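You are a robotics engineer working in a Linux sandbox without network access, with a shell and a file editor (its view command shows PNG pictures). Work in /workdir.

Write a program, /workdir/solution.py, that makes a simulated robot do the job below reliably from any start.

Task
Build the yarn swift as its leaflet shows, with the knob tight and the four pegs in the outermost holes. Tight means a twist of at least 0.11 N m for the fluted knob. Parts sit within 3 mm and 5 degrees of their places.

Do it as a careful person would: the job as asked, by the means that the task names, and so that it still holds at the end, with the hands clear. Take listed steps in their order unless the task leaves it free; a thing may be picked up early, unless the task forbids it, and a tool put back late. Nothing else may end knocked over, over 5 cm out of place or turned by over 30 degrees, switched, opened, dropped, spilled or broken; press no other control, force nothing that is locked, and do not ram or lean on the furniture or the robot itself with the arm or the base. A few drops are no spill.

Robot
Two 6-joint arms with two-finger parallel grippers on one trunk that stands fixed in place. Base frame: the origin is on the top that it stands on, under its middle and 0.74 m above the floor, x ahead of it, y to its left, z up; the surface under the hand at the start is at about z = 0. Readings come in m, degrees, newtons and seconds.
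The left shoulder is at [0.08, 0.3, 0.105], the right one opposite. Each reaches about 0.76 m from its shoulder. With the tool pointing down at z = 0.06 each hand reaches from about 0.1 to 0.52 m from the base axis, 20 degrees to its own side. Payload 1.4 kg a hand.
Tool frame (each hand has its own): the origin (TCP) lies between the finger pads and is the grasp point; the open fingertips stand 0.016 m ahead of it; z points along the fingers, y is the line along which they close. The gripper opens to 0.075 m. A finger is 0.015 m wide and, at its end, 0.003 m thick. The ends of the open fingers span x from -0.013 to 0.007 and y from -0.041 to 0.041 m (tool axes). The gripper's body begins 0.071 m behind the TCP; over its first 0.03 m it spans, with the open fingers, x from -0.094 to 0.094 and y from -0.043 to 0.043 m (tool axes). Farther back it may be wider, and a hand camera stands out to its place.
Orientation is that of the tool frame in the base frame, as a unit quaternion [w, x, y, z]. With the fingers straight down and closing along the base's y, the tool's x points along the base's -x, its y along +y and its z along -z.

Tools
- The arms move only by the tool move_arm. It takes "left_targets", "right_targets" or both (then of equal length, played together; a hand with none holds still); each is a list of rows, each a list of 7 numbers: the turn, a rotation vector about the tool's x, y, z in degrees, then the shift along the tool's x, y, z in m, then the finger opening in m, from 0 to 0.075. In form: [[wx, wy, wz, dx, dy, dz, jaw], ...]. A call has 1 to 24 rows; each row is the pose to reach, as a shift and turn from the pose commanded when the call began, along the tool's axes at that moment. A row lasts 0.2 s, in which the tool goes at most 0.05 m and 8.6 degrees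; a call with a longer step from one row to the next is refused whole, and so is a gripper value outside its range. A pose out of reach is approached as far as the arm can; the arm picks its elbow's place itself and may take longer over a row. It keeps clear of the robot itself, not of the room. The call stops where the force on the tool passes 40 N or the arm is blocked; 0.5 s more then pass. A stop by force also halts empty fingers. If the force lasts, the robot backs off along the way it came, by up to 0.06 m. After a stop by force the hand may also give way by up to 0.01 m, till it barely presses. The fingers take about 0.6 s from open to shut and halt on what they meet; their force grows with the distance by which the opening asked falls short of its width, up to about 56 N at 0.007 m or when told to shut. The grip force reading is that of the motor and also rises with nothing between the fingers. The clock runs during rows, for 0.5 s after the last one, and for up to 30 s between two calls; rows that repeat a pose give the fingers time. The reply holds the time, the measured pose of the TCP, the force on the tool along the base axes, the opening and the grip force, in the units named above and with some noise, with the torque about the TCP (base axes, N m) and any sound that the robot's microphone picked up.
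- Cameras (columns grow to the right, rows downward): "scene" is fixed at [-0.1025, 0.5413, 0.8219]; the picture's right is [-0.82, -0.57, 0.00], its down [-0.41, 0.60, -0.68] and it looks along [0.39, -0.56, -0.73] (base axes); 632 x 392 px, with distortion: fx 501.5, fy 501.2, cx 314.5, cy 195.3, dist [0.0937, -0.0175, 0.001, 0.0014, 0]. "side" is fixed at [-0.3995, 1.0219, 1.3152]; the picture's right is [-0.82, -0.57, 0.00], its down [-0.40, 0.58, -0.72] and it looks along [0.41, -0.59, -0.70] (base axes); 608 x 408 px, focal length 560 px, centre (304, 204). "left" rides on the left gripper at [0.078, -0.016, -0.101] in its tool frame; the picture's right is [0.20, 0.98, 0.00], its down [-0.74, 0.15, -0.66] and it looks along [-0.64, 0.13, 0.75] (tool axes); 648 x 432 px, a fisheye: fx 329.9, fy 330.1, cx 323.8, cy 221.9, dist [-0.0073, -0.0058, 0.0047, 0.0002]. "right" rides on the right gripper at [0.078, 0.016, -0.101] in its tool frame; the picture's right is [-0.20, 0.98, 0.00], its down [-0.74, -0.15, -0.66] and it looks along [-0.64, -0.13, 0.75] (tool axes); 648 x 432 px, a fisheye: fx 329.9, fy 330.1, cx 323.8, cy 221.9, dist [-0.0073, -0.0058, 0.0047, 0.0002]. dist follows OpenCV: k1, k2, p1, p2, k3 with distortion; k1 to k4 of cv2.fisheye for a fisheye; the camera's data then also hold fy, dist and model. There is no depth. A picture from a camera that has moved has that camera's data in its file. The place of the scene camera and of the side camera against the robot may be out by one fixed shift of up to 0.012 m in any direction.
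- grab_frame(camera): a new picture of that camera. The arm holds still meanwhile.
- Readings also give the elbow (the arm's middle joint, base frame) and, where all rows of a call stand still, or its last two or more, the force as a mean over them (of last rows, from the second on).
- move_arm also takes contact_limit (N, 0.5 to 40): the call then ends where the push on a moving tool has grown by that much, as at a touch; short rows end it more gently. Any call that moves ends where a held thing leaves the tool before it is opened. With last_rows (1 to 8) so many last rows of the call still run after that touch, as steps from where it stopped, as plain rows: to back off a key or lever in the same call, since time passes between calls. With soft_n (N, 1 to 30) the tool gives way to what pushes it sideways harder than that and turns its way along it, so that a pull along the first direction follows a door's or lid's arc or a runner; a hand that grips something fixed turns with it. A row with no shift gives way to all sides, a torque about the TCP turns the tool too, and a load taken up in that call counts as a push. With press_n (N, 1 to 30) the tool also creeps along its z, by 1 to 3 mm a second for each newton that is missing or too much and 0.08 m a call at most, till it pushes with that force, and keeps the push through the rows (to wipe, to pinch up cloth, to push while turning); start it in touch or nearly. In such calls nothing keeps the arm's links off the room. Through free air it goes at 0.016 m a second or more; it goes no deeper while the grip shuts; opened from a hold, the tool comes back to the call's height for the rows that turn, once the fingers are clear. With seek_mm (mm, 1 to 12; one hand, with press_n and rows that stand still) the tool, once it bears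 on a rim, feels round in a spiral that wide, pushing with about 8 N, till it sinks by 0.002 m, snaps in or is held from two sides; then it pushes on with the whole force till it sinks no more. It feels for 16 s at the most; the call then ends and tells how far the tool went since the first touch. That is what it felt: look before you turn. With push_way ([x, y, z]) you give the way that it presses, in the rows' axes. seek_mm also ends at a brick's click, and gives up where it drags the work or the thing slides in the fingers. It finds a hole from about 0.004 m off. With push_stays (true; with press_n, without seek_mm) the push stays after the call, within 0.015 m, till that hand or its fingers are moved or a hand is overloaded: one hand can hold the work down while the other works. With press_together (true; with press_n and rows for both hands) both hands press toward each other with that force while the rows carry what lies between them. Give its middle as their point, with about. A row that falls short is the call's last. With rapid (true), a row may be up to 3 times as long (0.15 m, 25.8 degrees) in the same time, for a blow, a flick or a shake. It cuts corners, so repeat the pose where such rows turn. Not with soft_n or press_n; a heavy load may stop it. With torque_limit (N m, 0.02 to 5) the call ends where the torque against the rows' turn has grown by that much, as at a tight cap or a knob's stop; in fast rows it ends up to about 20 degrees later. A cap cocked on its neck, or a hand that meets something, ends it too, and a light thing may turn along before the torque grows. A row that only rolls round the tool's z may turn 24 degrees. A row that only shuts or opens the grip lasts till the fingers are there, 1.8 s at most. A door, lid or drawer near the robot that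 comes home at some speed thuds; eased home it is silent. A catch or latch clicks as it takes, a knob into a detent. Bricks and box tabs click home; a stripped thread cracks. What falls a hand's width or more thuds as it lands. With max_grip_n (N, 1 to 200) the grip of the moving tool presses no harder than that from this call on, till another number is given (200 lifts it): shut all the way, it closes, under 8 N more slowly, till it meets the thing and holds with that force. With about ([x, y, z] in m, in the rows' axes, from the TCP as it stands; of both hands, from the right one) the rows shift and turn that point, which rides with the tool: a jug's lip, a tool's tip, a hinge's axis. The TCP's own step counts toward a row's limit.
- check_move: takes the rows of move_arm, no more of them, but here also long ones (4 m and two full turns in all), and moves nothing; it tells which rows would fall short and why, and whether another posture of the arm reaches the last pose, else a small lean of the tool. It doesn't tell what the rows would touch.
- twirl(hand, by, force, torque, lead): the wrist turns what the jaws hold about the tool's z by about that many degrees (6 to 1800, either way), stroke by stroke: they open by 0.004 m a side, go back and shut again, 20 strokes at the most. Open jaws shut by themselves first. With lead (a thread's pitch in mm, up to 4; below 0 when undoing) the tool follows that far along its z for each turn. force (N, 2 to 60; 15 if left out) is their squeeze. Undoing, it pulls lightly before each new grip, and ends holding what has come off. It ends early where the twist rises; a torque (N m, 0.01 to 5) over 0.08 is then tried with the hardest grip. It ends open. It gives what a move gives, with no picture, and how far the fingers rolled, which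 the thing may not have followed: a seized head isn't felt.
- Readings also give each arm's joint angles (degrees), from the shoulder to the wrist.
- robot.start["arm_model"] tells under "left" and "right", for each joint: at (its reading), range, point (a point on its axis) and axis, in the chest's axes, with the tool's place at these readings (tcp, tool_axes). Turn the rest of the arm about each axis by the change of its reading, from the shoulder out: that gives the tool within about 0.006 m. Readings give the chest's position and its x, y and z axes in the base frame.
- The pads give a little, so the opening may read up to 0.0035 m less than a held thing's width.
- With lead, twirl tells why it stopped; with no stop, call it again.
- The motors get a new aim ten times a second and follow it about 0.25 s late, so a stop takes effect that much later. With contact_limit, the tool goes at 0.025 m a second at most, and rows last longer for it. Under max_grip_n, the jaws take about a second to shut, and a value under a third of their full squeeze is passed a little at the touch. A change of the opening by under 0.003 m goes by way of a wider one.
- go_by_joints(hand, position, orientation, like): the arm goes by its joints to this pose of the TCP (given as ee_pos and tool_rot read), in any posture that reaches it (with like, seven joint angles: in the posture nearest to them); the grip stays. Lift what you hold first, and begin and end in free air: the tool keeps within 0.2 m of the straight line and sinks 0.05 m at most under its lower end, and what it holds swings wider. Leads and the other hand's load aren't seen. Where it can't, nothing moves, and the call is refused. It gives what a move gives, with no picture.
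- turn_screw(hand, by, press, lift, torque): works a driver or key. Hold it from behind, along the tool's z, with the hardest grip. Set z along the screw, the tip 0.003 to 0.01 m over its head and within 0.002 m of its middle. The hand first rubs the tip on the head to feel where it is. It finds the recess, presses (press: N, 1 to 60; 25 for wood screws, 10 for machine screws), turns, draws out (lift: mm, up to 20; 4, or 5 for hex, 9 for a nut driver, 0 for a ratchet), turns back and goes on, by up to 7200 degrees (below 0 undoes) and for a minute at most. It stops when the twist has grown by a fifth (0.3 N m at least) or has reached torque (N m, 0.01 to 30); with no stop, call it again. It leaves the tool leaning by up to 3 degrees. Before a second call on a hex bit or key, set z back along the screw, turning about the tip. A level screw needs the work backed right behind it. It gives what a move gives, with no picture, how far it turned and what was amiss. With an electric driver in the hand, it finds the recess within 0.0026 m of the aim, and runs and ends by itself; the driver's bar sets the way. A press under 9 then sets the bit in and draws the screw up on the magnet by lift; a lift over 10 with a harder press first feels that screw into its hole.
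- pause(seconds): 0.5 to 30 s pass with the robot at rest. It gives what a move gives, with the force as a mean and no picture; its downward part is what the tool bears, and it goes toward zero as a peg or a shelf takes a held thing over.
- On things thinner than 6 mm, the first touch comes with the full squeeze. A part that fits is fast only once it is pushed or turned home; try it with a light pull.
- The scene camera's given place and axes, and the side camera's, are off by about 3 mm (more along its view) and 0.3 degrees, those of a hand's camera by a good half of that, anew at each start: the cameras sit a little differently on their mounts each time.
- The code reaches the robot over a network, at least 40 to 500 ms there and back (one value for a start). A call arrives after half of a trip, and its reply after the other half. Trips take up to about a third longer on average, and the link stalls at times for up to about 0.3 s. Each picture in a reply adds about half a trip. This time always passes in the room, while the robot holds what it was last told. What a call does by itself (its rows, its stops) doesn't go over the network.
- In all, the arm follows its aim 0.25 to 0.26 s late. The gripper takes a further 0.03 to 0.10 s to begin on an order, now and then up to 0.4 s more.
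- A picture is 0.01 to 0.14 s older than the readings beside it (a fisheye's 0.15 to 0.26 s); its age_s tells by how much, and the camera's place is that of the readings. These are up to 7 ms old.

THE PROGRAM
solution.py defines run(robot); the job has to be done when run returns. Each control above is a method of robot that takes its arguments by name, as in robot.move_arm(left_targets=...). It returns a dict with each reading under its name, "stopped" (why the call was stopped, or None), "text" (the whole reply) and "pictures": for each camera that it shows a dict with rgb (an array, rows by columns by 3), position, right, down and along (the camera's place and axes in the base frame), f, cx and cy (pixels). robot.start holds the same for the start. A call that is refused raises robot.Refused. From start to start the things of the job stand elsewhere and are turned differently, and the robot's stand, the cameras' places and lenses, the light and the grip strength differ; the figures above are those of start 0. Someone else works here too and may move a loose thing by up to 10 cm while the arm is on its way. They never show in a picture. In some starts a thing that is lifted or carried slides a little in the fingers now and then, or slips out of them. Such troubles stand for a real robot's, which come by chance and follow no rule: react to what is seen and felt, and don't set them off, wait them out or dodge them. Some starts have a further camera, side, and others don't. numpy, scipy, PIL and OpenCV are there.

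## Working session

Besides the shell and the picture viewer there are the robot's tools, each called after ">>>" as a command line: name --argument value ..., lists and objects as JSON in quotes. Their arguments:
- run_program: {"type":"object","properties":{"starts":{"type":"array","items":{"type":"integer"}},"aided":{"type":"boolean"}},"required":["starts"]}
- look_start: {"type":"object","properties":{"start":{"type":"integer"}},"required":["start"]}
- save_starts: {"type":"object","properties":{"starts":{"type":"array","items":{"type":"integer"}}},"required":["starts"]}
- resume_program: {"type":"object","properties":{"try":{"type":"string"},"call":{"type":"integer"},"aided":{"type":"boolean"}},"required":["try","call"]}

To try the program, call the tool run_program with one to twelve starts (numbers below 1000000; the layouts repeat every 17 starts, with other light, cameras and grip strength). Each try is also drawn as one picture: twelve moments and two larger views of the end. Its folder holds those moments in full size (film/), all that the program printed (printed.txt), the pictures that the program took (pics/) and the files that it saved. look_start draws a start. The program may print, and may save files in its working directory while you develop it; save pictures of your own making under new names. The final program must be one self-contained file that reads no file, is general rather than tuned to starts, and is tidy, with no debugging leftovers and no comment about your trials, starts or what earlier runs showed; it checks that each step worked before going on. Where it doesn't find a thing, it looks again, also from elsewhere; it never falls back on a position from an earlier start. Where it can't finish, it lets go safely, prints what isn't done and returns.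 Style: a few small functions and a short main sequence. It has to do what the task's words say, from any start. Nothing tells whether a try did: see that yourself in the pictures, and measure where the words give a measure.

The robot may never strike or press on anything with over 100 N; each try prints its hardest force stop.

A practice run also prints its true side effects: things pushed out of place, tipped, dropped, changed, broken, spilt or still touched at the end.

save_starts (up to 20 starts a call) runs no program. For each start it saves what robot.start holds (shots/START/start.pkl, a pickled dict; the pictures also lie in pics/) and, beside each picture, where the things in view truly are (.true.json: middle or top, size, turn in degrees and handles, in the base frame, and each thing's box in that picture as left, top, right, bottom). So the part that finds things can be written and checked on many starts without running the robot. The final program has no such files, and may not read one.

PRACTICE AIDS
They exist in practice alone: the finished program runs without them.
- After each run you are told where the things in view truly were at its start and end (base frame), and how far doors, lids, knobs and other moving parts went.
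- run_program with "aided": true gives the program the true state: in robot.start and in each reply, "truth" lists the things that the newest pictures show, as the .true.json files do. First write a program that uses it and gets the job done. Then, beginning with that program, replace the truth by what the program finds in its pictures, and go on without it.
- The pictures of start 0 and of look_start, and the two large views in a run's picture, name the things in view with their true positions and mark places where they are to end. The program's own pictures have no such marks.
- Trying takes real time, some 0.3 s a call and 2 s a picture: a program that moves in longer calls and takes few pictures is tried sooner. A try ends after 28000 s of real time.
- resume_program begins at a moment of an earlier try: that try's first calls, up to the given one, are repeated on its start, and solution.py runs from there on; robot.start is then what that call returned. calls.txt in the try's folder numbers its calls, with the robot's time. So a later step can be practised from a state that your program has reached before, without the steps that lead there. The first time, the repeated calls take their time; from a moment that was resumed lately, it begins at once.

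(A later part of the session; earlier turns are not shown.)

```bash
cd /workdir/dev; cat src/30_vision.py
```

```text
# ---------------------------------------------------------------- pictures

BLEED = 0.6  # pixels by which blur carries an edge to its dark side, for each unit of contrast
FINGER = np.array([[6, 0, 16], [-7, 0, 16], [6, 3, 16], [-7, 3, 16], [6, 0, -66], [6, 30, -50],
                   [6, 30, -66], [-55, 0, -52], [-55, 30, -66], [-55, 0, -66]]) / 1000


def sample(image, pixels):
    pixels = np.float32(pixels)
    return cv2.remap(image, pixels[..., 0], pixels[..., 1], cv2.INTER_LINEAR)


def likeness(colour, tones):
    """How well pixels fit a colour. Tones are red - green, green - blue and green, as logarithms
    and with those of the table taken off."""
    red, yellow, light = np.moveaxis(tones, -1, 0)
    warm = red + yellow
    if colour == "table":
        return ramp(abs(warm), 0.14, 0.07) * ramp(light, -1.0, -0.7)
    if colour == "black":
        return ramp(light, -0.5, -0.8) * ramp(warm, 0.55, 0.4)
    if colour == "white":
        return (ramp(light, -1.3, -0.9) + ramp(light, -0.35, 0)) / 2 * ramp(warm, 0.06, 0.14) * ramp(warm, 0.55, 0.4)
    if colour == "red":
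        return ramp(red - yellow, 0.3, 0.6)
    wood = ramp(warm, 0.3, 0.5) * ramp(red - yellow, 0.5, 0.3)
    return wood * (ramp(light, -1.3, -0.8) if colour == "light wood" else ramp(light, -0.1, -0.45))


class View:
    """A picture of a hand camera."""

    def __init__(self, arm, picture, jaw, earlier=None):
        self.arm, self.read_tool = arm, camera_pose(picture) @ inv(arm.mount)
        self.focal, self.centre = [picture["f"], picture["fy"]], [picture["cx"], picture["cy"]]
        self.distortion = np.r_[picture["dist"][::-1], 1]
        rgb = cv2.GaussianBlur(np.float32(picture["rgb"]), (0, 0), 0.7)
        self.clear = self.clear_area(rgb, jaw)
        red, green, blue = np.moveaxis(np.log(rgb + 8), -1, 0)
        tones = np.stack([red - green, green - blue, green], -1)
        self.table = self.table_tone(tones, earlier)
        self.tones = tones - self.table

    def pixels(self, points):
        """Projects points that are given in the camera's axes."""
        radius = np.hypot(points[..., 0], points[..., 1]) + 1e-12
        angle = np.arctan2(radius, points[..., 2])
        scale = angle * np.polyval(self.distortion, np.minimum(angle, 1.4) ** 2) / radius
        return points[..., :2] * scale[..., None] * self.focal + self.centre

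    def clear_area(self, rgb, jaw):
        """Where neither the gripper nor the rim of the lens is in the way."""
        height, width = rgb.shape[:2]
        rows, columns = np.mgrid[:height, :width]
        clear = np.uint8(np.hypot(columns - self.centre[0], rows - self.centre[1]) < 0.54 * width)
        clear[int(0.75 * height):, int(0.17 * width):int(0.83 * width)] = 0
        for side in (1, -1):
            finger = (FINGER + [0, jaw / 2, 0]) * [1, side, 1]
            corners = self.pixels(apply(inv(self.arm.mount @ self.arm.camera.offset), finger))
            cv2.fillConvexPoly(clear, cv2.convexHull(np.int32(corners)), 0)
        return np.float32(cv2.erode(clear, np.ones((11, 11)), borderValue=0))

    def table_tone(self, tones, earlier):
        """The table is the bluest large surface. Its hue stays, its brightness follows the exposure."""
        tones = cv2.blur(tones, (5, 5))[::4, ::4][self.clear[::4, ::4] > 0]
        tones = tones[tones[:, 2] > np.log(60)]
        warm = tones[:, 0] + tones[:, 1]
        if earlier is None:
            return np.median(tones[warm < np.percentile(warm, 8) + 0.1], 0)
        table = tones[abs(warm - earlier[0] - earlier[1]) < 0.06]
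        return np.float32([*earlier[:2], np.median(table[:, 2])]) if len(table) > 300 else earlier

    def recall(self):
        """Sets the arm's model to the moment of this picture and gives the camera's pose."""
        self.arm.take(self.read_tool)
        return self.arm.camera.pose


class Trace:
    """The visible points of one outline, and where the picture has edges near them."""

    def __init__(self, view, camera, part, shape, points):
        self.view, self.part, self.shape = view, part, shape
        pixels = view.pixels(apply(inv(camera), points))
        tangent = np.roll(pixels, -1, 0) - np.roll(pixels, 1, 0)
        length = norm(tangent, axis=1) + 1e-9
        self.points, self.pixels = points, pixels
        self.normals = tangent[:, ::-1] * [1, -1] / length[:, None]
        spaced = np.diff(np.cumsum(length) // 6, prepend=-1) > 0
        self.select(spaced & (sample(view.clear, pixels[None])[0] > 0.99))

    def select(self, chosen):
        self.points, self.pixels, self.normals = self.points[chosen], self.pixels[chosen], self.normals[chosen]

    def linearise(self, camera):
        """How each point moves across the outline, in pixels, with a twist of its part."""
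        nudged = self.view.pixels(apply(inv(camera), self.points + 1e-5 * np.eye(3)[:, None]))
        slope = np.einsum("kni,ni->nk", nudged - self.pixels, self.normals) / 1e-5
        self.slopes = np.hstack([slope, np.radians(np.cross(self.points, slope))])
        self.jacobian = self.part.jacobian() - self.view.arm.camera.jacobian()

    def search(self, covariance, widest, narrowing):
        """Finds the best edge across the outline at each point, within what the belief allows."""
        doubt = np.einsum("ni,ij,nj->n", self.slopes, self.jacobian @ covariance @ self.jacobian.T, self.slopes)
        self.window = np.clip(narrowing * np.minimum(2 * np.sqrt(abs(doubt)), widest), 1.5, None)
        steps = np.arange(-4 - int(1.5 * self.window.max()), 5 + int(1.5 * self.window.max()))
        across = self.pixels[:, None] + steps[:, None] * self.normals[:, None]
        sideways = self.normals[:, None, ::-1] * [1, -1]
        tones = sum(sample(self.view.tones, across + k * sideways) for k in (-1, 0, 1)) / 3
        contrast = norm((tones[:, 2:] - tones[:, :-2]) * [2, 2, 0.7], axis=2)
        fit = likeness(self.shape.colour, tones)
        strength = contrast[:, 1:-1] * fit[:, :-4] * (1 - 0.6 * fit[:, 4:])
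        strength *= (contrast[:, 1:-1] >= contrast[:, :-2]) & (contrast[:, 1:-1] >= contrast[:, 2:])
        strength *= sample(self.view.clear, across[:, 2:-2])
        best = np.argmax(np.sqrt(strength) * np.exp(-0.3 * (steps[2:-2] / self.window[:, None]) ** 2), 1)
        each = np.arange(len(best))
        before, peak, after = (contrast[each, best + k] for k in range(3))
        between = 0.5 * (before - after) / np.minimum(before - 2 * peak + after, -1e-6)
        bleed = BLEED * (tones[each, best + 4, 2] - tones[each, best, 2])
        self.misses = steps[best + 2] + np.clip(between, -0.5, 0.5) + bleed
        self.found = strength[each, best] > 0.09

    def evidence(self, step):
        """Information matrix and vector, with outliers and a common widening of the outline left out."""
        rest = self.misses - self.slopes @ (self.jacobian @ step)
        weight = self.found / (1 + (rest / (0.45 * self.window)) ** 2)
        weight /= (0.3 * self.window) ** 2 * max(1, len(rest) / 25)
        rows = np.hstack([self.slopes, self.misses[:, None]])
        mean = weight @ rows
        sums = rows.T * weight @ rows - np.outer(mean, mean) / (weight.sum() + 1 / 0.5 ** 2)
        return self.jacobian.T @ sums[:6, :6] @ self.jacobian, self.jacobian.T @ sums[:6, 6]

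    def agrees(self):
        return self.found & (abs(self.misses) < 1.5)


def visible_traces(view, parts, others):
    """The outlines of the parts, less what is hidden or lies before something of the same colour."""
    camera, traces = view.arm.camera.pose, []
    for part in parts:
        pose = part.pose
        outlines = [(shape, shape.outline(origin(inv(pose) @ camera))) for shape in part.shapes if shape.colour]
        traces += [Trace(view, camera, part, shape, apply(pose, points)) for shape, points in outlines if len(points)]
    traces = [trace for trace in traces if len(trace.points)]
    if not traces:
        return []
    rays = np.vstack([trace.points for trace in traces]) - origin(camera)
    reach = norm(rays, axis=1)
    owner = np.repeat(np.arange(len(traces)), [len(trace.points) for trace in traces])
    visible = reach < 0.75
    for part in others:
        seen = inv(part.pose)
        for solid in part.solids:
            depth = solid.depth(origin(seen @ camera), rays / reach[:, None] @ seen[:3, :3].T)
            itself = [t.part is part and (t.shape is solid or isinstance(t.shape, Hole)) for t in traces]
            alike = [t.shape.colour == solid.colour and isinstance(t.shape, Solid) for t in traces]
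            limit = np.where(np.array(alike)[owner], 10, reach - 0.003)
            visible &= np.array(itself)[owner] | (depth > limit)
    for k, trace in enumerate(traces):
        trace.select(visible[owner == k])
    return [trace for trace in traces if len(trace.points) >= 4]


def fit_outlines(belief, view, parts, others, widest):
    """Corrects the belief till the outlines of the parts lie on the edges of the picture."""
    saved, correction, narrowing, fine_rounds = belief.save(), np.zeros(Belief.SIZE), 1.0, 0
    covariance, traces = belief.covariance, []
    while fine_rounds < 2:
        traces, step = visible_traces(view, parts, others), np.zeros(Belief.SIZE)
        if not traces:
            break
        for trace in traces:
            trace.linearise(view.arm.camera.pose)
            trace.search(belief.covariance, widest, narrowing)
        for _ in range(3):
            matrix, vector = map(sum, zip(*(trace.evidence(step) for trace in traces)))
            covariance = belief.posterior(matrix)
            step = covariance @ (vector + matrix @ correction) - correction
        correction += step
        belief.restore(saved, correction)
        narrowing *= 0.6
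        fine_rounds += max(trace.window.max() for trace in traces) <= 2
    belief.covariance = covariance
    return traces


def support(traces):
    """How much of the outlines lies on edges, and how much should; long outlines count less."""
    weights = np.array([min(len(trace.points), 40) for trace in traces])
    return np.array([weights @ [trace.agrees().mean() for trace in traces], weights.sum()])


def share(traces):
    agreeing, expected = support(traces)
    return agreeing / max(expected, 1)


def of_part(traces, part):
    return [trace for trace in traces if trace.part is part]


def doubtful(traces, least):
    return [part for part in {trace.part for trace in traces} if share(of_part(traces, part)) < least]


def digest(belief, view, parts, others):
    """Takes in a picture and gives the traces. Parts that are not where they should be have no say."""
    view.recall()
    before, fits = belief.save(), []
    for widest in (4, 40):
        belief.restore(before)
        traces = fit_outlines(belief, view, parts, others, widest)
        fits.append((support(traces)[0] - widest / 20, widest, traces, belief.save()))
        if not doubtful(traces, 0.7):
            break
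    _, widest, traces, after = max(fits, key=lambda fit: fit[0])
    astray = doubtful(traces, 0.45)
    belief.restore(before if astray else after)
    if astray:
        traces = [trace for trace in traces if trace.part in astray]
        traces += fit_outlines(belief, view, [part for part in parts if part not in astray], others, widest)
    return traces
```

```bash
cd /workdir/dev; cat src/40_search.py
```

```text
# ---------------------------------------------------------------- the table from above

CELL = 0.004
GRID_CORNER = np.array([-0.14, -0.9])
GRID = np.stack(np.mgrid[:235, :450], -1) * CELL + GRID_CORNER


def unexplained(view, parts):
    """Where the picture shows something else than the gripper and these parts."""
    camera, covered = view.recall(), np.zeros(view.clear.shape, np.uint8)
    for part in parts:
        seen = inv(camera) @ part.pose
        for solid in part.solids:
            points = apply(seen, solid.outline(origin(inv(seen))))
            if points[:, Z].min() > -0.05:
                cv2.fillPoly(covered, [np.int32(view.pixels(points))], 1)
    return view.clear * (1 - cv2.dilate(covered, np.ones((5, 5))))


def from_above(view, image, height):
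    """The image laid out on the grid at a height, and the camera's distance from each cell."""
    points = apply(inv(view.recall()) @ shift(z=height), np.dstack([GRID, 0 * GRID[..., 0]]))
    return sample(image, view.pixels(points)), norm(points, axis=2)


def footprint(solid, yaw, widening):
    """A mask of the grid cells that a solid covers."""
    size = int((solid.half.max() + widening) / CELL) + 1
    cells = np.dstack([*np.mgrid[-size:size + 1, -size:size + 1] * CELL, np.zeros((2 * size + 1,) * 2)])
    return np.float32(solid.distance(apply(turn(Z, -yaw), cells) * [1, 1, 0] + solid.middle) < widening)


def likely_places(part, views, known, count=8):
    """The poses on the table where the pictures have the part's colour in the part's shape."""
    solid = next(solid for solid in part.solids if solid.colour)
    total = np.zeros(GRID.shape[:2] + (3,), np.float32)
    for view in views:
        layers = np.dstack([likeness(solid.colour, view.tones), likeness("table", view.tones), view.clear])
        laid, distance = from_above(view, layers * unexplained(view, known)[..., None], solid.middle[Z])
        total += laid / distance[..., None] ** 3
    colour, table, _ = np.moveaxis(total / (total[..., 2:] + 0.5), -1, 0)
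    yaws = np.arange(0, 180, 3) if solid.half[X] > solid.half[Y] else [0]
    scores = []
    for yaw in yaws:
        inside, around = footprint(solid, yaw, 0), footprint(solid, yaw, 0.02)
        around -= np.pad(inside, (len(around) - len(inside)) // 2)
        scores.append(cv2.filter2D(colour, -1, inside / inside.sum())
                      + cv2.filter2D(table - colour, -1, 0.5 * around / around.sum()))
    best, places = np.max(scores, 0), []
    for _ in range(count):
        cell = np.unravel_index(np.argmax(best), best.shape)
        if best[cell] < 0.55:
            break
        places.append(shift(*GRID[cell]) @ turn(Z, yaws[np.argmax([score[cell] for score in scores])]))
        offsets = apply(inv(places[-1]), np.dstack([GRID, 0 * best]))
        best[(abs(offsets[..., :2]) < np.clip(solid.half[:2] * 0.5, 0.025, None)).all(-1)] = 0
    return places


def distance_map(mask):
    """The distance of each grid cell from a mask; below zero inside it."""
    outside, inside = (cv2.distanceTransform(np.uint8(cells), cv2.DIST_L2, 5) for cells in (mask == 0, mask))
    return np.clip((outside - inside) * CELL, -1, 1)


def at_cells(grid_map, points):
    cell = np.clip(np.int32((points[..., :2] - GRID_CORNER) / CELL + 0.5), 0, np.array(GRID.shape[:2]) - 1)
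    return grid_map[cell[..., X], cell[..., Y]]


def opened(mask, size):
    return cv2.morphologyEx(np.uint8(mask), cv2.MORPH_OPEN, np.ones((size, size))) > 0


class Room:
    """All that is not part of the kit: walls, low things, and leaflets that stand leaning back."""

    LEVELS = (0.0, 0.06, 0.12)
    LEAN = np.radians(24)

    def __init__(self, views, parts, middle):
        free, seen = np.zeros((3,) + GRID.shape[:2], bool), np.zeros(GRID.shape[:2], bool)
        for view in views:
            shown = unexplained(view, parts)
            layers = np.dstack([shown * likeness("table", view.tones), cv2.erode(shown, np.ones((5, 5)))])
            for k, height in enumerate(self.LEVELS):
                laid, distance = from_above(view, layers, height)
                laid = (laid > 0.5) & (distance < 0.9)[..., None]
                free[k:] |= laid[..., 0]
                seen |= laid[..., 1] & (k == 0)
        on_table, beyond = self.extent(opened(free[0], 7))
        by_the_robot = (GRID[..., X] < 0.13) & (abs(GRID[..., Y]) < 0.43)
        things = ~free & seen & on_table & ~by_the_robot
        self.walls, self.tall = distance_map(beyond), distance_map(opened(things[2], 7))
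        self.low = [distance_map(opened(level & (self.tall > CELL), size)) for level, size in zip(things, (3, 7))]
        nearest = (self.tall < 0) & (norm(GRID - middle[:2], axis=2) < at_cells(self.tall, middle) + 0.02)
        back = (GRID[nearest] - middle[:2]).sum(0)
        self.back = np.r_[back / (norm(back) + 1e-9), 0]

    @staticmethod
    def extent(table):
        """The table's area, and what lies beyond it on the sides where the robot does not stand."""
        hull = cv2.convexHull(cv2.findNonZero(np.uint8(table)))
        corners, beyond = GRID[hull[:, 0, 1], hull[:, 0, 0]], np.zeros(table.shape, bool)
        for normal in ring(1, 180)[:, :2]:
            if normal[X] > -0.2:
                beyond |= GRID @ normal > (corners @ normal).max()
        return cv2.fillConvexPoly(np.uint8(0 * table), hull, 1) > 0, beyond

    def distance(self, points):
        upright = points - points[..., Z:] * np.tan(self.LEAN) * self.back
        nearest = np.maximum(at_cells(self.tall, points), at_cells(self.tall, upright) * np.cos(self.LEAN))
        for outline, top in zip(self.low, self.LEVELS[1:]):
            nearest = np.minimum(nearest, np.maximum(at_cells(outline, points), points[..., Z] - top))
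        return np.minimum(nearest, at_cells(self.walls, points))


class World:
    """The robot and the parts, as far as they are known."""

    LYING = spread(10, 10, 0.2, 0.1, 0.1, 3)

    def __init__(self, start):
        self.belief = Belief()
        self.table = Frame(self.belief, None)
        self.arms = [Arm(self.table, name, start) for name in ("left", "right")]
        kinds = ["foot", "lower arm", "upper arm", "block", "spacer", "washer", "knob"] + 4 * ["peg"]
        self.parts = [Part(self.belief, kind) for kind in kinds]
        self.foot, self.lower, self.upper, self.block, self.spacer, self.washer, self.knob = self.parts[:7]
        self.pegs = self.parts[7:]
        for peg, x in zip(self.pegs, BLOCK_HOLES):
            peg.reset(self.block, shift(x, 0, 0.009), spread(0.3, 0.3, 0.2, 0.7, 0.7))
        self.room = None

    def known(self):
        return [part for part in self.parts if part.rides_on(self.table)]

    def riders(self, part):
        return [other for other in self.parts if other.rides_on(part)]

    def base_of(self, part):
        """The thing on the table that a part lies in or on, or else the part itself."""
        return part if part.parent is self.table else self.base_of(part.parent)

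    def return_to_now(self):
        for arm in self.arms:
            arm.take(arm.latest)

    def map_room(self, views):
        self.room = Room(views, self.known(), origin(self.foot.pose))
        self.return_to_now()

    def try_place(self, part, pose, views, deviation):
        """Fits a part to the pictures, beginning at this pose; gives the share of its outline seen."""
        part.reset(self.table, pose, deviation + spread(rz=20 * (part is self.knob)))
        counts = np.zeros(2)
        distances = np.array([norm(origin(view.recall()) - origin(pose)) for view in views])
        for k in np.argsort(distances):
            weight = (distances.min() / distances[k]) ** 2
            counts += weight * support(digest(self.belief, views[k], self.riders(part), self.known()))
        return counts[0] / (counts[1] + 5)

    def find(self, part, views):
        """Looks for a part on the table in these pictures; tells whether it is there."""
        before = self.belief.save()
        part.reset(None, np.eye(4), spread())
        saved, trials = self.belief.save(), []
        for pose in likely_places(part, views, self.known()):
            trials.append((self.try_place(part, pose, views, self.LYING), self.belief.save()))
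            self.belief.restore(saved)
            if trials[-1][0] > 0.85:
                break
        self.debug = [(round(t[0], 2)) for t in trials]
        share, state = max(trials, key=lambda trial: trial[0], default=(0, saved))
        self.belief.restore(state if share > 0.55 else before)
        self.return_to_now()
        return share > 0.55

    def second_guess(self, part, view, steps, deviation):
        """If a part fits a picture badly, moves it by the step, in its parent's axes, that fits clearly better."""
        view.recall()
        saved, best = self.belief.save(), (-1, None)
        for k, step in enumerate([np.eye(4), *steps]):
            self.belief.restore(saved)
            part.offset = step @ part.offset
            part.jostle(deviation * (k > 0))
            guess = self.belief.save()
            agreeing, expected = support(fit_outlines(self.belief, view, self.riders(part), self.known(), 10))
            score = agreeing / (expected + 2) + 0.12 * (k == 0) - 0.001 * k
            best = max(best, (score, guess), key=lambda pair: pair[0])
            if score > 0.92:
                break
        self.debug = k, best[0]
        self.belief.restore(best[1])

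    def tell_arms_apart(self, views):
        """The middle hole of the lower arm lies deep, in its notch; that of the upper arm lies on top."""
        def votes():
            count, holes = 0, (self.lower.shapes[1], self.upper.shapes[1])
            for view in views:
                view.recall()
                saved = self.belief.save()
                traces = fit_outlines(self.belief, view, [self.lower, self.upper], self.known(), 4)
                count += sum(trace.agrees().sum() for trace in traces if trace.shape in holes)
                self.belief.restore(saved)
            return count

        def swap():
            self.lower, self.upper = self.upper, self.lower
            self.lower.become("lower arm")
            self.upper.become("upper arm")

        first = votes()
        swap()
        second = votes()
        self.debug = first, second
        if second < first:
            swap()
        self.return_to_now()
```

```bash
cd /workdir/dev; cat src/50_plan.py
```

```text
# ---------------------------------------------------------------- free space and paths

FINGER_BALLS = np.array([[0, 1, 9, 6], [-3, 3, -2, 9], [-8, 6, -17, 13], [-8, 10, -38, 16],
                         [-30, 10, -36, 16], [-10, 12, -60, 18], [-42, 12, -58, 18]]) / 1000
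HAND_BALLS = np.array([[x, y, -74, 24] for x in (-10, -44, -74) for y in (-22, 22)]
                      + [[-44, 0, -112, 40], [-44, 0, -160, 45], [35, 0, -112, 22]]) / 1000
LINK_BALLS = {1: np.array([[0, 0, z, 42] for z in (80, 140, 200, 264)]) / 1000,
              2: np.array([[x, 0, 60, 45] for x in (60, 120, 180, 245)]) / 1000,
              3: np.array([[40, 0, -20, 45], [66, 0, -74, 45]]) / 1000}
FIXTURES = [(shift(), drum(None, 0.052, 0, 0.045)), (shift(), drum(None, 0.03, 0, 1))] + [
    (shift(0.06, y), solid) for y in (0.3, -0.3)
    for solid in (Solid(None, 0.075, 0.2, 0, 0.02, 0.005), drum(None, 0.055, 0, 0.15))]
FEASIBLE, ROOMY, AMPLE = 0.003, 0.02, 0.025
METRES_PER_DEGREE = 0.002


def balls_of(part):
    """Balls that fill a part, as rows of centre and radius."""
    if part.kind == "peg":
        return np.array([[0, 0, z, 0.008] for z in np.linspace(0.008, 0.115, 7)])
    length, width, height = part.solids[0].half
    if length > width:
        return np.array([[x, y, height, height] for x in np.linspace(-0.21, 0.21, 22) for y in (-0.007, 0.007)])
    return np.array([[x, y, 0.01, 0.01] for radius in np.arange(width - 0.01, 0, -0.03)
                     for x, y, _ in ring(radius, 4 + int(radius / 0.004))])


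def moved(poses, balls):
    centres = apply(poses, balls[:, :3])
    return np.concatenate([centres, np.broadcast_to(balls[:, 3:], centres.shape[:-1] + (1,))], -1)


def robot_balls(arm, tools, jaw):
    """The balls of the hand and those of the other links, for these poses of the tool."""
    fingers = FINGER_BALLS + [0, jaw / 2, 0, 0]
    hand = np.vstack([fingers, fingers * [1, -1, 1, 1], HAND_BALLS, [*origin(arm.mount), 0.028]])
    links = link_poses(arm.readings_at(tools) + arm.errors())
    return moved(tools, hand), np.concatenate([moved(arm.base.pose @ links[k], balls)
                                               for k, balls in LINK_BALLS.items()], -2)


def gaps(these, those):
    """The least distance between two sets of balls."""
    squares = ((these[..., :, None, :3] - those[..., None, :, :3]) ** 2).sum(-1)
    return (np.sqrt(squares) - these[..., :, None, 3] - those[..., None, :, 3]).min((-1, -2))


class Space:
    """What one arm has to keep clear of: all that rises above the floor, but for the skipped parts."""

    def __init__(self, world, arm, skip=(), floor=-1.0):
        self.arm, self.room, self.floor = arm, world.room, floor
        solids = FIXTURES + [(part.pose, solid) for part in world.known() for solid in part.solids
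                             if not any(part.rides_on(other) for other in skip)]
        self.solids = []
        for pose, solid in solids:
            middle, half = apply(pose, [solid.middle])[0], abs(pose[:3, :3]) @ solid.half
            if middle[Z] + half[Z] > floor:
                self.solids.append((inv(pose), solid, middle - half, middle + half))
        other = next(other for other in world.arms if other is not arm)
        self.other = np.vstack(robot_balls(other, tool_at(other, other.park), 0.06))

    def clearance(self, balls):
        """The least distance of each set of balls from all obstacles, up to what is ample."""
        flat = balls.reshape(-1, 4)
        centres, radii = flat[:, :3], flat[:, 3]
        nearest = self.room.distance(centres) if self.room else np.ones(len(flat))
        if self.floor < 0:
            nearest = np.minimum(nearest, centres[:, Z])
        reach, height = radii + AMPLE, centres[:, Z] - radii - AMPLE
        for seen, solid, low, high in self.solids:
            near = np.flatnonzero(height < high[Z])
            near = near[(abs(centres[near, :2] - (low + high)[:2] / 2) < (high - low)[:2] / 2 + reach[near, None]).all(1)]
            nearest[near] = np.minimum(nearest[near], solid.distance(apply(seen, centres[near])))
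        low, high = self.other[:, :3].min(0) - 0.045, self.other[:, :3].max(0) + 0.045
        near = np.flatnonzero(((centres > low - reach[:, None]) & (centres < high + reach[:, None])).all(1))
        nearest[near] = np.minimum(nearest[near], gaps(flat[near, None] * [1, 1, 1, 0], self.other))
        return np.minimum((nearest - radii).reshape(balls.shape[:-1]).min(-1), AMPLE)

    def margin(self, tools, jaw, load=None):
        """How far these tool poses are from a joint's limit or from touching something.
        The load is given as balls."""
        joints = self.arm.readings_at(tools)
        spare = np.nan_to_num(np.minimum(joints - JOINT_LOW, JOINT_HIGH - joints).min(-1), nan=-60)
        margin = (spare - 1) * METRES_PER_DEGREE
        reached = spare > -5
        hand, links = robot_balls(self.arm, tools[reached], jaw)
        own = gaps(hand[:, -1:], links[:, :3])
        if load is not None:
            load = np.broadcast_to(load, tools.shape[:-2] + load.shape[-2:])[reached]
            hand, own = np.concatenate([hand, load], 1), np.minimum(own, gaps(load, links[:, :4]))
        free = np.minimum(self.clearance(np.concatenate([hand, links[:, 2:]], 1)), own)
        margin[reached] = np.minimum(margin[reached], free)
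        return margin


def posture_of(arm, tool):
    """Bearing, distance and height of the tool from the shoulder, and its heading, tilt and lean."""
    x, y, _ = origin(tool) - origin(arm.stand)
    heading, pitch, lean = Rotation.from_matrix((tool @ DOWN)[:3, :3]).as_euler("ZYX", degrees=True)
    bearing = angle_of(y, x)
    return np.array([bearing, np.hypot(x, y), origin(tool)[Z], wrap(heading - bearing), -pitch, lean])


def tool_at(arm, postures):
    bearing, distance, height, heading, tilt, lean = np.moveaxis(np.asarray(postures, float), -1, 0)
    return (shift(*origin(arm.stand)[:2]) @ turn(Z, bearing) @ shift(distance, 0, height)
            @ turn(Z, heading) @ turn(Y, -tilt) @ turn(X, lean) @ DOWN)


POSTURE_METRES = np.array([0.006, 1, 1, 0.003, 0.003, 0.003])


def between(corners, count):
    """Postures along the straight pieces from corner to corner."""
    share = np.arange(1, count + 1)[:, None] / count
    pieces = corners[..., :-1, None, :] * (1 - share) + corners[..., 1:, None, :] * share
    return pieces.reshape(corners.shape[:-2] + (-1, 6))


class Passage:
    """The search for a free path between two poses: a tree grows from each end till the two meet."""

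    def __init__(self, space, start, goal, jaw, load):
        self.space, self.jaw, self.load = space, jaw, load
        self.ends = np.array([posture_of(space.arm, start), posture_of(space.arm, goal)])
        self.at_ends, self.random = self.margin(self.ends), np.random.default_rng(0)

    def margin(self, postures):
        tools = tool_at(self.space.arm, postures)
        return self.space.margin(tools, self.jaw, None if self.load is None else moved(tools, self.load))

    def advance(self, starts, goals, wanted, longest=9.0):
        """How far each straight piece keeps the wanted margin, as a share. Near a cramped end less is wanted."""
        lengths = norm((goals - starts) * POSTURE_METRES, axis=1)
        counts = np.int32(lengths / 0.012) + 1
        piece, step = np.nonzero(np.arange(counts.max()) < np.minimum(counts, longest / 0.012)[:, None])
        shares = (step + 1) / counts[piece]
        postures = starts[piece] + shares[:, None] * (goals - starts)[piece]
        from_ends = norm((postures[:, None] - self.ends) * POSTURE_METRES, axis=2)
        blocked = self.margin(postures) < np.minimum((self.at_ends - 0.002 + 0.1 * from_ends).min(1), wanted)
        reached = np.minimum(longest / 0.012 // 1 / counts, 1)
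        np.minimum.at(reached, piece[blocked], (step / counts[piece])[blocked])
        return reached

    def grow(self, tree, aims, wanted, longest):
        """Extends a tree, a list of paths from its end, toward the aims. Gives the new paths."""
        tips = np.array([path[-1] for path in tree])
        nearest = norm((aims[:, None] - tips) * POSTURE_METRES, axis=2).argmin(1)
        shares = self.advance(tips[nearest], aims, wanted, longest)
        paths = [tree[k] + [aim + (1 - share) * (tips[k] - aim)] for k, aim, share in zip(nearest, aims, shares)]
        tree += [path for path, share in zip(paths, shares) if share > 0]
        return paths, shares

    def search(self, wanted, rounds):
        trees = [[[end]] for end in self.ends]
        low = [self.ends[:, 0].min() - 40, 0.1, 0.05, -120, -10, -20]
        high = [self.ends[:, 0].max() + 40, 0.55, 0.34, 120, 45, 20]
        for k in range(rounds):
            own = self.ends[k % 2]
            aims = own + (self.random.uniform(low, high, (40, 6)) - own) * self.random.random((40, 6)) ** 0.5
            paths, _ = self.grow(trees[k % 2], aims, wanted, 0.15)
            others, shares = self.grow(trees[1 - k % 2], np.array([path[-1] for path in paths]), wanted, 0.6)
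            found = [np.array(path + other[-2::-1]) for path, other, share in zip(paths, others, shares) if share == 1]
            if found:
                return min(found, key=length_of)[::1 - 2 * (k % 2)]

    def shorten(self, corners, wanted):
        for _ in range(5):
            path = np.vstack([corners[:1], between(corners, 4)])
            first, last = np.sort(self.random.integers(len(path), size=(2, 30)), 0)
            free = self.advance(path[first], path[last], wanted) == 1
            kept = np.arange(len(path)) % 4 == 0
            cuts = [np.vstack([path[:i][kept[:i]], path[[i, j]], path[j + 1:][kept[j + 1:]]])
                    for i, j in zip(first[free], last[free])]
            corners = min([corners] + cuts, key=lambda cut: length_of(cut) + 0.01 * len(cut))
        return corners


def length_of(corners):
    return norm(np.diff(corners, axis=0) * POSTURE_METRES, axis=1).sum()


def plan_path(space, start, goal, jaw, load=None):
    """The corners of a free path and its margin, as roomy as one is found; None if there is none."""
    passage = Passage(space, start, goal, jaw, load)
    if passage.advance(passage.ends[:1], passage.ends[1:], ROOMY) == 1:
        return passage.ends[1:], ROOMY
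    for wanted, rounds in ((ROOMY, 20), (0.013, 40), (0.007, 160)):
        corners = passage.search(wanted, rounds)
        if corners is not None:
            return passage.shorten(corners, wanted)[1:], wanted
    return None


# ---------------------------------------------------------------- grips and routes

class Handling:
    """How a kind of part is held: the grips on it, best first, and the turns that leave it the same."""

    def __init__(self, width, height, opening, lift, offsets=(0.0,), tilts=(10, 20, 0, 30), step=15):
        self.width, self.opening, self.lift = width, opening, lift
        self.grips = np.array([shift(x, 0, height) @ turn(Y, -tilt) @ DOWN for x in offsets for tilt in tilts])
        self.dislike = 0.001 * np.add.outer(2 * np.arange(len(offsets)), np.arange(len(tilts))).ravel()
        self.turns = turn(Z, np.arange(0, 360, step))

    def fits(self, width):
        return -0.005 < width - self.width < 0.0025


BAR = Handling(0.0337, 0.018, 0.06, 0.05, (0.032, -0.034, -0.048), (10, 0, 20, -10, 30, -20), 180)
HANDLING = {"lower arm": BAR, "upper arm": BAR,
            "foot": Handling(0.01, 0.074, 0.04, 0.04),
            "spacer": Handling(0.0476, 0.018, 0.074, 0.05),
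            "washer": Handling(0.0372, 0.0175, 0.064, 0.05),
            "knob": Handling(0.036, 0.02, 0.062, 0.05),
            "peg": Handling(0.0208, 0.115, 0.042, 0.035, tilts=(20, 15, 25, 10, 30))}
STACK = {"spacer": 0.026, "lower arm": 0.048, "upper arm": 0.048, "washer": 0.068, "knob": 0.085}


class Seat:
    """A place for a part: its pose in a parent, and how high above it the part begins to slide in."""

    def __init__(self, parent, offset, entry):
        self.parent, self.offset, self.entry = parent, offset, entry
        self.hover = max(entry + 0.016, 0.032)

    @property
    def pose(self):
        return self.parent.pose @ self.offset


def seat_of(part):
    return Seat(part.parent, part.offset, HANDLING[part.kind].lift - 0.016)


def table_seat(world, pose):
    return Seat(world.table, pose, 0.02)


def bolt_seat(world, part, heading=0.0):
    """The place of a part on the bolt. The upper arm lies across the lower one."""
    height = STACK[part.kind]
    if part is world.upper:
        return Seat(world.lower, turn(Z, 90), BOLT_TOP - height)
    return Seat(world.foot, shift(z=height) @ turn(Z, heading - heading_of(world.foot.pose)), BOLT_TOP - height)


def hole_seats(world, places):
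    return [Seat(bar, shift(x, 0, 0.005), 0.015) for bar in (world.lower, world.upper) for x in places]


def rate(world, arm, part, seats, loaded, grips):
    """Margins for taking a part from seats or, if loaded, for putting it there; by seat, grip and turn."""
    handling, bulky = HANDLING[part.kind], part.kind != "peg"
    poses = np.array([seat.pose for seat in seats])[:, None, None] @ handling.turns
    skip = [part, world.foot] if bulky and seats[0].parent.rides_on(world.foot) else [part]
    space, margin = Space(world, arm, skip, floor=origin(poses)[..., Z].min() + 0.003), ROOMY
    for rise in (seats[0].hover, 0):
        tools = shift(z=rise) @ poses @ grips[:, None]
        load = moved(shift(z=rise) @ poses, balls_of(part)) if loaded and bulky else None
        margin = np.minimum(margin, space.margin(tools, handling.opening, load))
    return margin - 0.001 * (np.nan_to_num(arm.readings_at(tools)[..., 5]) / 90) ** 2


def rate_both(world, part, seats, loaded):
    """The margins with the best turn, by arm, seat and grip."""
    grips = HANDLING[part.kind].grips
    return np.array([rate(world, arm, part, seats, loaded, grips).max(2) for arm in world.arms])


def swing_of(arm, tools):
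    """The heading of the tool, counted on as the arm has to turn it."""
    x, y, _ = np.moveaxis(origin(tools) - origin(arm.stand), -1, 0)
    return angle_of(y, x) + wrap(angle_of(-tools[..., X, Y], tools[..., Y, Y]) - angle_of(y, x))


class Moves:
    """All ways to take a part to some seats, laid out by arm, seat, grip, turn in taking and turn in putting."""

    def __init__(self, world, part, seats):
        self.world, self.part, self.seats, self.handling = world, part, seats, HANDLING[part.kind]
        self.arms = [arm for arm in world.arms if part.parent is arm.tool]
        if self.arms:
            self.grips, self.turns, self.least = inv(part.offset)[None], np.eye(4)[None], 0
            self.taking = np.full((1, 1, 1, 1, 1), ROOMY)
        else:
            self.arms, self.grips, self.turns, self.least = world.arms, self.handling.grips, self.handling.turns, FEASIBLE
            self.taking = self.rate([seat_of(part)], False)[..., None]
        self.putting = self.rate(seats, True)[:, :, :, None]
        starts = part.pose @ self.turns @ self.grips[:, None]
        self.ends = np.array([seat.pose for seat in seats])[:, None, None] @ self.handling.turns @ self.grips[:, None]
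        self.swing = np.array([swing_of(arm, self.ends)[:, :, None] - swing_of(arm, starts)[..., None]
                               for arm in self.arms])
        self.margin = np.minimum(self.taking, self.putting)
        if self.handling is BAR:
            self.margin = np.minimum(self.margin, ROOMY * ramp(abs(self.swing), 220, 100))

    def rate(self, seats, loaded):
        return np.array([rate(self.world, arm, self.part, seats, loaded, self.grips) for arm in self.arms])

    def roominess(self):
        """The best margin. A way with a stop in between is never roomy, least of all for a long part."""
        with_a_stop = min(self.taking.max(), self.putting.max(), 0.002 if self.handling is BAR else 0.006)
        return max(self.margin.max(), with_a_stop)

    def best(self, onward, whim):
        """The roomiest move that has a free path, as arm, grip, seat and turn there."""
        margin = np.minimum(self.margin, np.reshape(onward, (-1, 1, 1, 1)))
        score = margin + 0.1 * (self.taking + self.putting) - 5e-6 * abs(self.swing)
        score -= self.handling.dislike[:len(self.grips), None, None]
        score += whim * np.random.default_rng(int(1e4 * whim)).random(self.putting.shape)
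        score[margin < self.least] = -1
        for _ in range(4):
            a, s, g, t, u = best = np.unravel_index(np.argmax(score), score.shape)
            grip, seat = self.turns[t] @ self.grips[g], self.seats[s]
            if score[best] > -1 and self.has_path(self.arms[a], grip, shift(z=seat.hover) @ self.ends[s, g, u]):
                return self.arms[a], grip, seat, self.handling.turns[u] @ inv(self.turns[t])
            score[a][abs(self.swing[a] - self.swing[best]) < 45] = -1

    def has_path(self, arm, grip, goal):
        start = shift(z=self.handling.lift * (self.part.parent is not arm.tool)) @ self.part.pose @ grip
        load = moved(inv(grip), balls_of(self.part))
        return plan_path(Space(self.world, arm, [self.part]), start, goal, self.handling.width, load) is not None


def stopovers(world, part):
    """Free places where a part can be put down on the way, to be taken anew or by the other hand."""
    if part.kind == "peg":
        seats = hole_seats(world, BAR_HOLES[2:])
        seats += [Seat(world.block, shift(x, 0, 0.009), 0.015) for x in BLOCK_HOLES]
        return [seat for seat in seats
                if all(norm(origin(seat.pose) - origin(peg.pose)) > 0.02 for peg in world.pegs if peg is not part)]
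    yaws = np.arange(0, 180, 15) if HANDLING[part.kind] is BAR else [0]
    poses = (shift(*np.mgrid[0.2:0.45:0.04, -0.4:0.41:0.04])[:, :, None] @ turn(Z, yaws)).reshape(-1, 4, 4)
    clear = Space(world, world.arms[0], [part], floor=0.003).clearance(moved(poses, balls_of(part)))
    poses = np.random.default_rng(0).permutation(poses[clear >= min(ROOMY, clear.max())])[:80]
    return [table_seat(world, pose) for pose in poses]


def plan_move(world, part, goals, whim):
    """The next move of a part: to a goal, or else to a stopover. After a failure some whim makes for
    another choice."""
    move = goals and Moves(world, part, goals).best(ROOMY, whim)
    if not move and (stops := stopovers(world, part)):
        onward = ROOMY
        if goals:
            putting = rate_both(world, part, goals, True).max(1, keepdims=True)
            onward = np.minimum(rate_both(world, part, stops, False), putting).max((0, 2))
        move = Moves(world, part, stops).best(onward, whim)
    if not move:
        raise Trouble(f"no hand can bring the {part.kind} to its place")
    return move


def unease(margins):
    return (1 - np.minimum(margins, ROOMY) / ROOMY) ** 3


def site_unease(world, site):
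    """How cramped the steps that follow are, if the foot stands so that the lower arm has this pose."""
    saved, margins = world.belief.save(), []
    if norm(origin(site) - origin(world.foot.pose)) > 0.01:
        margins.append(Moves(world, world.foot, [table_seat(world, site)]).roominess())
    world.foot.offset = site
    for part in (world.lower, world.upper, world.washer, world.knob):
        seat = bolt_seat(world, part, heading_of(site))
        margins.append(Moves(world, part, [seat]).roominess())
        part.parent, part.offset = seat.parent, seat.offset
    putting = rate_both(world, world.pegs[0], hole_seats(world, BAR_HOLES[:2]), True)
    taking = np.hstack([rate_both(world, peg, [seat_of(peg)], False) for peg in world.pegs])
    direct = np.sort(np.minimum(taking[:, :, None], putting[:, None]).max((0, 3)), axis=0)[-2]
    margins += list(np.maximum(direct, np.minimum(putting.max((0, 2)), 2 * FEASIBLE)))
    world.belief.restore(saved)
    world.margins = margins
    return unease(np.array(margins)).sum()


def choose_site(world):
    """Where the foot should stand and how the lower arm should point, so that the cross fits in and all
    can be reached. The foot stays where it is if that leaves enough room."""
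    steps, headings = np.mgrid[-10:11, -10:11].reshape(2, -1).T * 0.015, np.arange(0, 180, 5)
    sites = shift(*(origin(world.foot.pose)[:2] + steps).T)[:, None] @ turn(Z, headings)
    cross = np.vstack(moved(shift(z=0.048) @ turn(Z, [0, 90]), balls_of(world.lower)))[::3]
    balls = moved(sites[:, :18], np.vstack([cross, balls_of(world.foot)[:21]]))
    room = Space(world, world.arms[0], [world.foot], floor=0.003).clearance(balls)
    for part in (world.washer, world.knob):
        room = np.minimum(room, norm(balls[..., :2] - origin(part.pose)[:2], axis=-1).min(-1) - 0.025)
    points = apply(sites[:, :18], [[0, 0, 0], [0.2, 0, 0], [-0.2, 0, 0], [0, 0.2, 0], [0, -0.2, 0]])
    reach = np.min([norm(points[..., :2] - origin(arm.stand)[:2], axis=-1) for arm in world.arms], 0)
    way = norm(steps, axis=1)
    cost = 0.15 * (way > 0) + 2 * way + 0.1 * (way > 0.046)
    guess = unease(room) + unease([0.45, 0.505, 0.505, 0.505, 0.505] - reach).sum(-1)
    guess, best = np.tile(guess + cost[:, None], 2), (np.inf, None)
    for _ in range(60):
        k, h = np.unravel_index(np.argmin(guess), guess.shape)
        if best[0] < guess[k, h] + 0.05:
            break
        best = min(best, (site_unease(world, sites[k, h]) + cost[k], sites[k, h]), key=lambda pair: pair[0])
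        guess[np.ix_(norm(steps - steps[k], axis=1) < 0.025, abs(wrap(2 * (headings - headings[h]))) < 15)] += 0.05
        guess[k, h] = np.inf
    world.debug = best[0], _
    return best[1]


def choose_park(world, arm):
    """A posture out of the way, as far to the arm's own side as there is room."""
    postures = np.array([[arm.side * bearing, 0.17, 0.2, 0, 30, 0] for bearing in range(-30, 61, 5)])
    margins = Space(world, arm).margin(tool_at(arm, postures), 0.06)
    return postures[np.argmax(np.minimum(margins, ROOMY) + 1e-5 * np.arange(len(margins)))]
```

```bash
cd /workdir/dev; cat src/60_motion.py
```

```text
# ---------------------------------------------------------------- moving an arm

SLIDES = sorted(((depth, pitch) for depth in (0, 0.003, 0.006, 0.01, -0.004) for pitch in range(-16, 17, 4)),
                key=lambda slide: np.hypot(1000 * slide[0], slide[1]))


class Hand:
    """Moves one arm. Goals are true poses of the tool; the commands make up for its errors and its lag."""

    def __init__(self, robot, world, arm):
        self.robot, self.world, self.arm = robot, world, arm
        self.command, self.bias = arm.joints, np.zeros(6)
        self.jaw = self.width = 0.075
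        self.table_tone, self.view, self.traces, self.parked = None, None, [], False

    @property
    def pose(self):
        return self.arm.tool.pose

    @property
    def load(self):
        return next((part for part in self.world.parts if part.parent is self.arm.tool), None)

    def send(self, joints, **options):
        """One call with a row for each set of joint angles. Gives the reason if it ended early."""
        steps = inv(link_poses(self.command)[-1]) @ link_poses(joints)[-1]
        rows = [[*np.roll(to_twist(step), 3).tolist(), self.jaw] for step in steps]
        reply = self.robot.move_arm(**{self.arm.name + "_targets": rows}, **options)
        self.arm.note(self.arm.read_tool(reply))
        self.width, self.parked = reply[self.arm.name + "_gripper_width"], False
        stopped = reply["stopped"] or next((key for key in reply if "out of reach" in key), None)
        self.command = self.arm.joints if stopped else joints[-1]
        return stopped

    def follow(self, tools, pace=1.0, **options):
        """Goes through poses that lie close together. Gives the reason if it ended early."""
        aims = self.arm.readings_at(tools) + self.bias
        if np.isnan(aims).any():
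            raise Trouble(f"a pose is out of the {self.arm.name} arm's reach")
        joints = np.vstack([self.command, np.clip(aims, JOINT_LOW - 1, JOINT_HIGH + 1)])
        poses = link_poses(joints)[-1]
        steps = np.array([to_twist(step) for step in inv(poses[:-1]) @ poses[1:]])
        effort = np.maximum(norm(steps[:, :3], axis=1) / 0.035, norm(steps[:, 3:], axis=1) / 7) / pace
        gone = np.r_[0, np.cumsum(effort + 1e-9)]
        stops = np.r_[np.linspace(0, gone[-1], int(gone[-1]) + 2)[1:], gone[-1], gone[-1]]
        rows = np.stack([np.interp(stops, gone, angles) for angles in joints.T], 1)
        for call in np.array_split(rows, (len(rows) + 23) // 24):
            if stopped := self.send(call, **options):
                return stopped

    def pass_by(self, postures, pace=1.0):
        corners = np.vstack([posture_of(self.arm, self.pose), postures])
        if stopped := self.follow(tool_at(self.arm, between(corners, 20)), pace):
            raise Trouble(f"the {self.arm.name} arm was stopped: {stopped}")

    def glide(self, goal, pace=0.4):
        self.pass_by(posture_of(self.arm, goal), pace)

    def settle(self, goal, tolerance, tip=(0, 0, 0)):
        """Goes straight to a pose and works off the lag till the tip, a point that rides with the tool, is there."""
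        for _ in range(6):
            self.glide(goal)
            if norm((apply(self.pose, [tip]) - apply(goal, [tip])) * [1, 1, 0.6]) < tolerance:
                break
            self.bias = np.clip(self.bias + 0.7 * (self.arm.readings_at(goal) - self.arm.joints), -3, 3)

    def rise(self, height):
        """Goes straight up by this much, or as far as the arm reaches."""
        tools = shift(z=np.linspace(0, height, 20)) @ self.pose
        joints = self.arm.readings_at(tools)
        reached = np.cumprod(((joints > JOINT_LOW - 1) & (joints < JOINT_HIGH + 1)).all(1)) > 0
        if reached.any():
            self.follow(tools[reached], 0.4)

    def travel(self, goal, jaw=None):
        """Goes to a pose by a free path."""
        part, load = self.load, None
        if part is None:
            self.jaw, self.bias = self.jaw if jaw is None else jaw, np.zeros(6)
        else:
            load = moved(part.offset, balls_of(part))
        space = Space(self.world, self.arm, [part] if part else [])
        path = plan_path(space, self.pose, goal, self.width if part else self.jaw, load)
        if path is None:
            raise Trouble(f"the {self.arm.name} arm finds no free path")
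        corners, margin = path
        self.pass_by(corners, (0.6 if part else 1) * margin / ROOMY)

    def park(self):
        if not self.parked:
            self.arm.park = choose_park(self.world, self.arm)
            self.travel(tool_at(self.arm, self.arm.park))
            self.parked = True

    def set_jaw(self, jaw):
        self.jaw = jaw
        self.send(np.tile(self.command, (3, 1)))

    def snap(self):
        picture = self.robot.grab_frame(camera=self.arm.name)["pictures"][self.arm.name]
        view = View(self.arm, picture, self.width, self.table_tone)
        self.table_tone = view.table
        self.arm.note(view.read_tool)
        return view

    def look(self):
        """Takes in a new picture, allowing for a slide of the part in the hand."""
        world, self.view = self.world, self.snap()
        if part := self.load:
            part.jostle(spread(0.2, 0.05, 0.2, 0.1, 0.2, 0.1))
            slides = [shift(*-depth * self.pose[Z, :3]) @ turn(Y, pitch) for depth, pitch in SLIDES]
            world.second_guess(part, self.view, slides, spread(1.5, 0.3, 1.5, 0.7, 2, 0.7))
        self.traces = digest(world.belief, self.view, world.known(), world.known())

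    def saw(self, part, least=0.45):
        """Whether the last picture showed the part where it is thought to be, as far as it was in view."""
        return part not in doubtful(self.traces, least)


# ---------------------------------------------------------------- looking for the parts

HOME = np.array([0, 0.17, 0.21, 0, 20, 0])
SURVEY = np.array([[-5, 0.17, 0.21, -15, 20, 0], [-30, 0.17, 0.168, 15, 3, 0], [-55, 0.17, 0.21, 15, 20, 0],
                   [-80, 0.17, 0.168, -15, 3, 0], [0, 0.17, 0.168, 15, 3, 0], [0, 0.17, 0.21, 45, 20, 0]])


def mirrored(arm, postures):
    return postures * [arm.side, 1, 1, arm.side, 1, arm.side]


def survey(world, hands):
    """Draws both hands up and in, looks over the table with each, and finds the parts and the walls."""
    for hand in hands:
        bearing, distance = posture_of(hand.arm, hand.pose)[:2]
        hand.jaw = 0.0
        hand.pass_by([[bearing, distance - 0.04, 0.19, 0, 20, 0], HOME + [bearing, 0, 0, 0, 0, 0], HOME])
    views = []
    for hand in hands:
        for posture in mirrored(hand.arm, SURVEY):
            hand.pass_by(posture)
            views.append(hand.snap())
        hand.pass_by(HOME)
    missing = [part for part in world.parts[:7] if not world.find(part, views)]
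    for part in missing:
        world.map_room(views)
        search(world, hands, part, views, origin(world.foot.pose))
    world.tell_arms_apart(views)
    world.map_room(views)


def ready(hands, arm):
    """The hand of this arm, after the other one has made way."""
    for hand in hands:
        if hand.arm is not arm:
            hand.park()
    return next(hand for hand in hands if hand.arm is arm)


def search(world, hands, part, views, place):
    """Takes further pictures, first of this place and then all around, till the part is found."""
    near_first = sorted(hands, key=lambda hand: norm(origin(hand.arm.stand) - place))
    for arm in [hand.arm for hand in hands if hand.load] or [hand.arm for hand in near_first]:
        bearing, distance = posture_of(arm, shift(*place))[:2]
        near = [[bearing + aside, np.clip(distance - 0.1, 0.17, 0.36), 0.17, 0, 12, 0] for aside in (0, 25, -25)]
        around = [[bearing, 0.25, 0.2, 0, 20, 0] for bearing in (0, -35, 35, -70, 70)]
        for tool in tool_at(arm, near + around):
            hand = ready(hands, arm)
            if Space(world, arm, [hand.load] if hand.load else []).margin(tool[None], hand.width)[0] > 0.01:
                hand.travel(tool)
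                hand.look()
                views.append(hand.view)
                if world.find(part, views):
                    return
    raise Trouble(f"the {part.kind} is not to be found")
```

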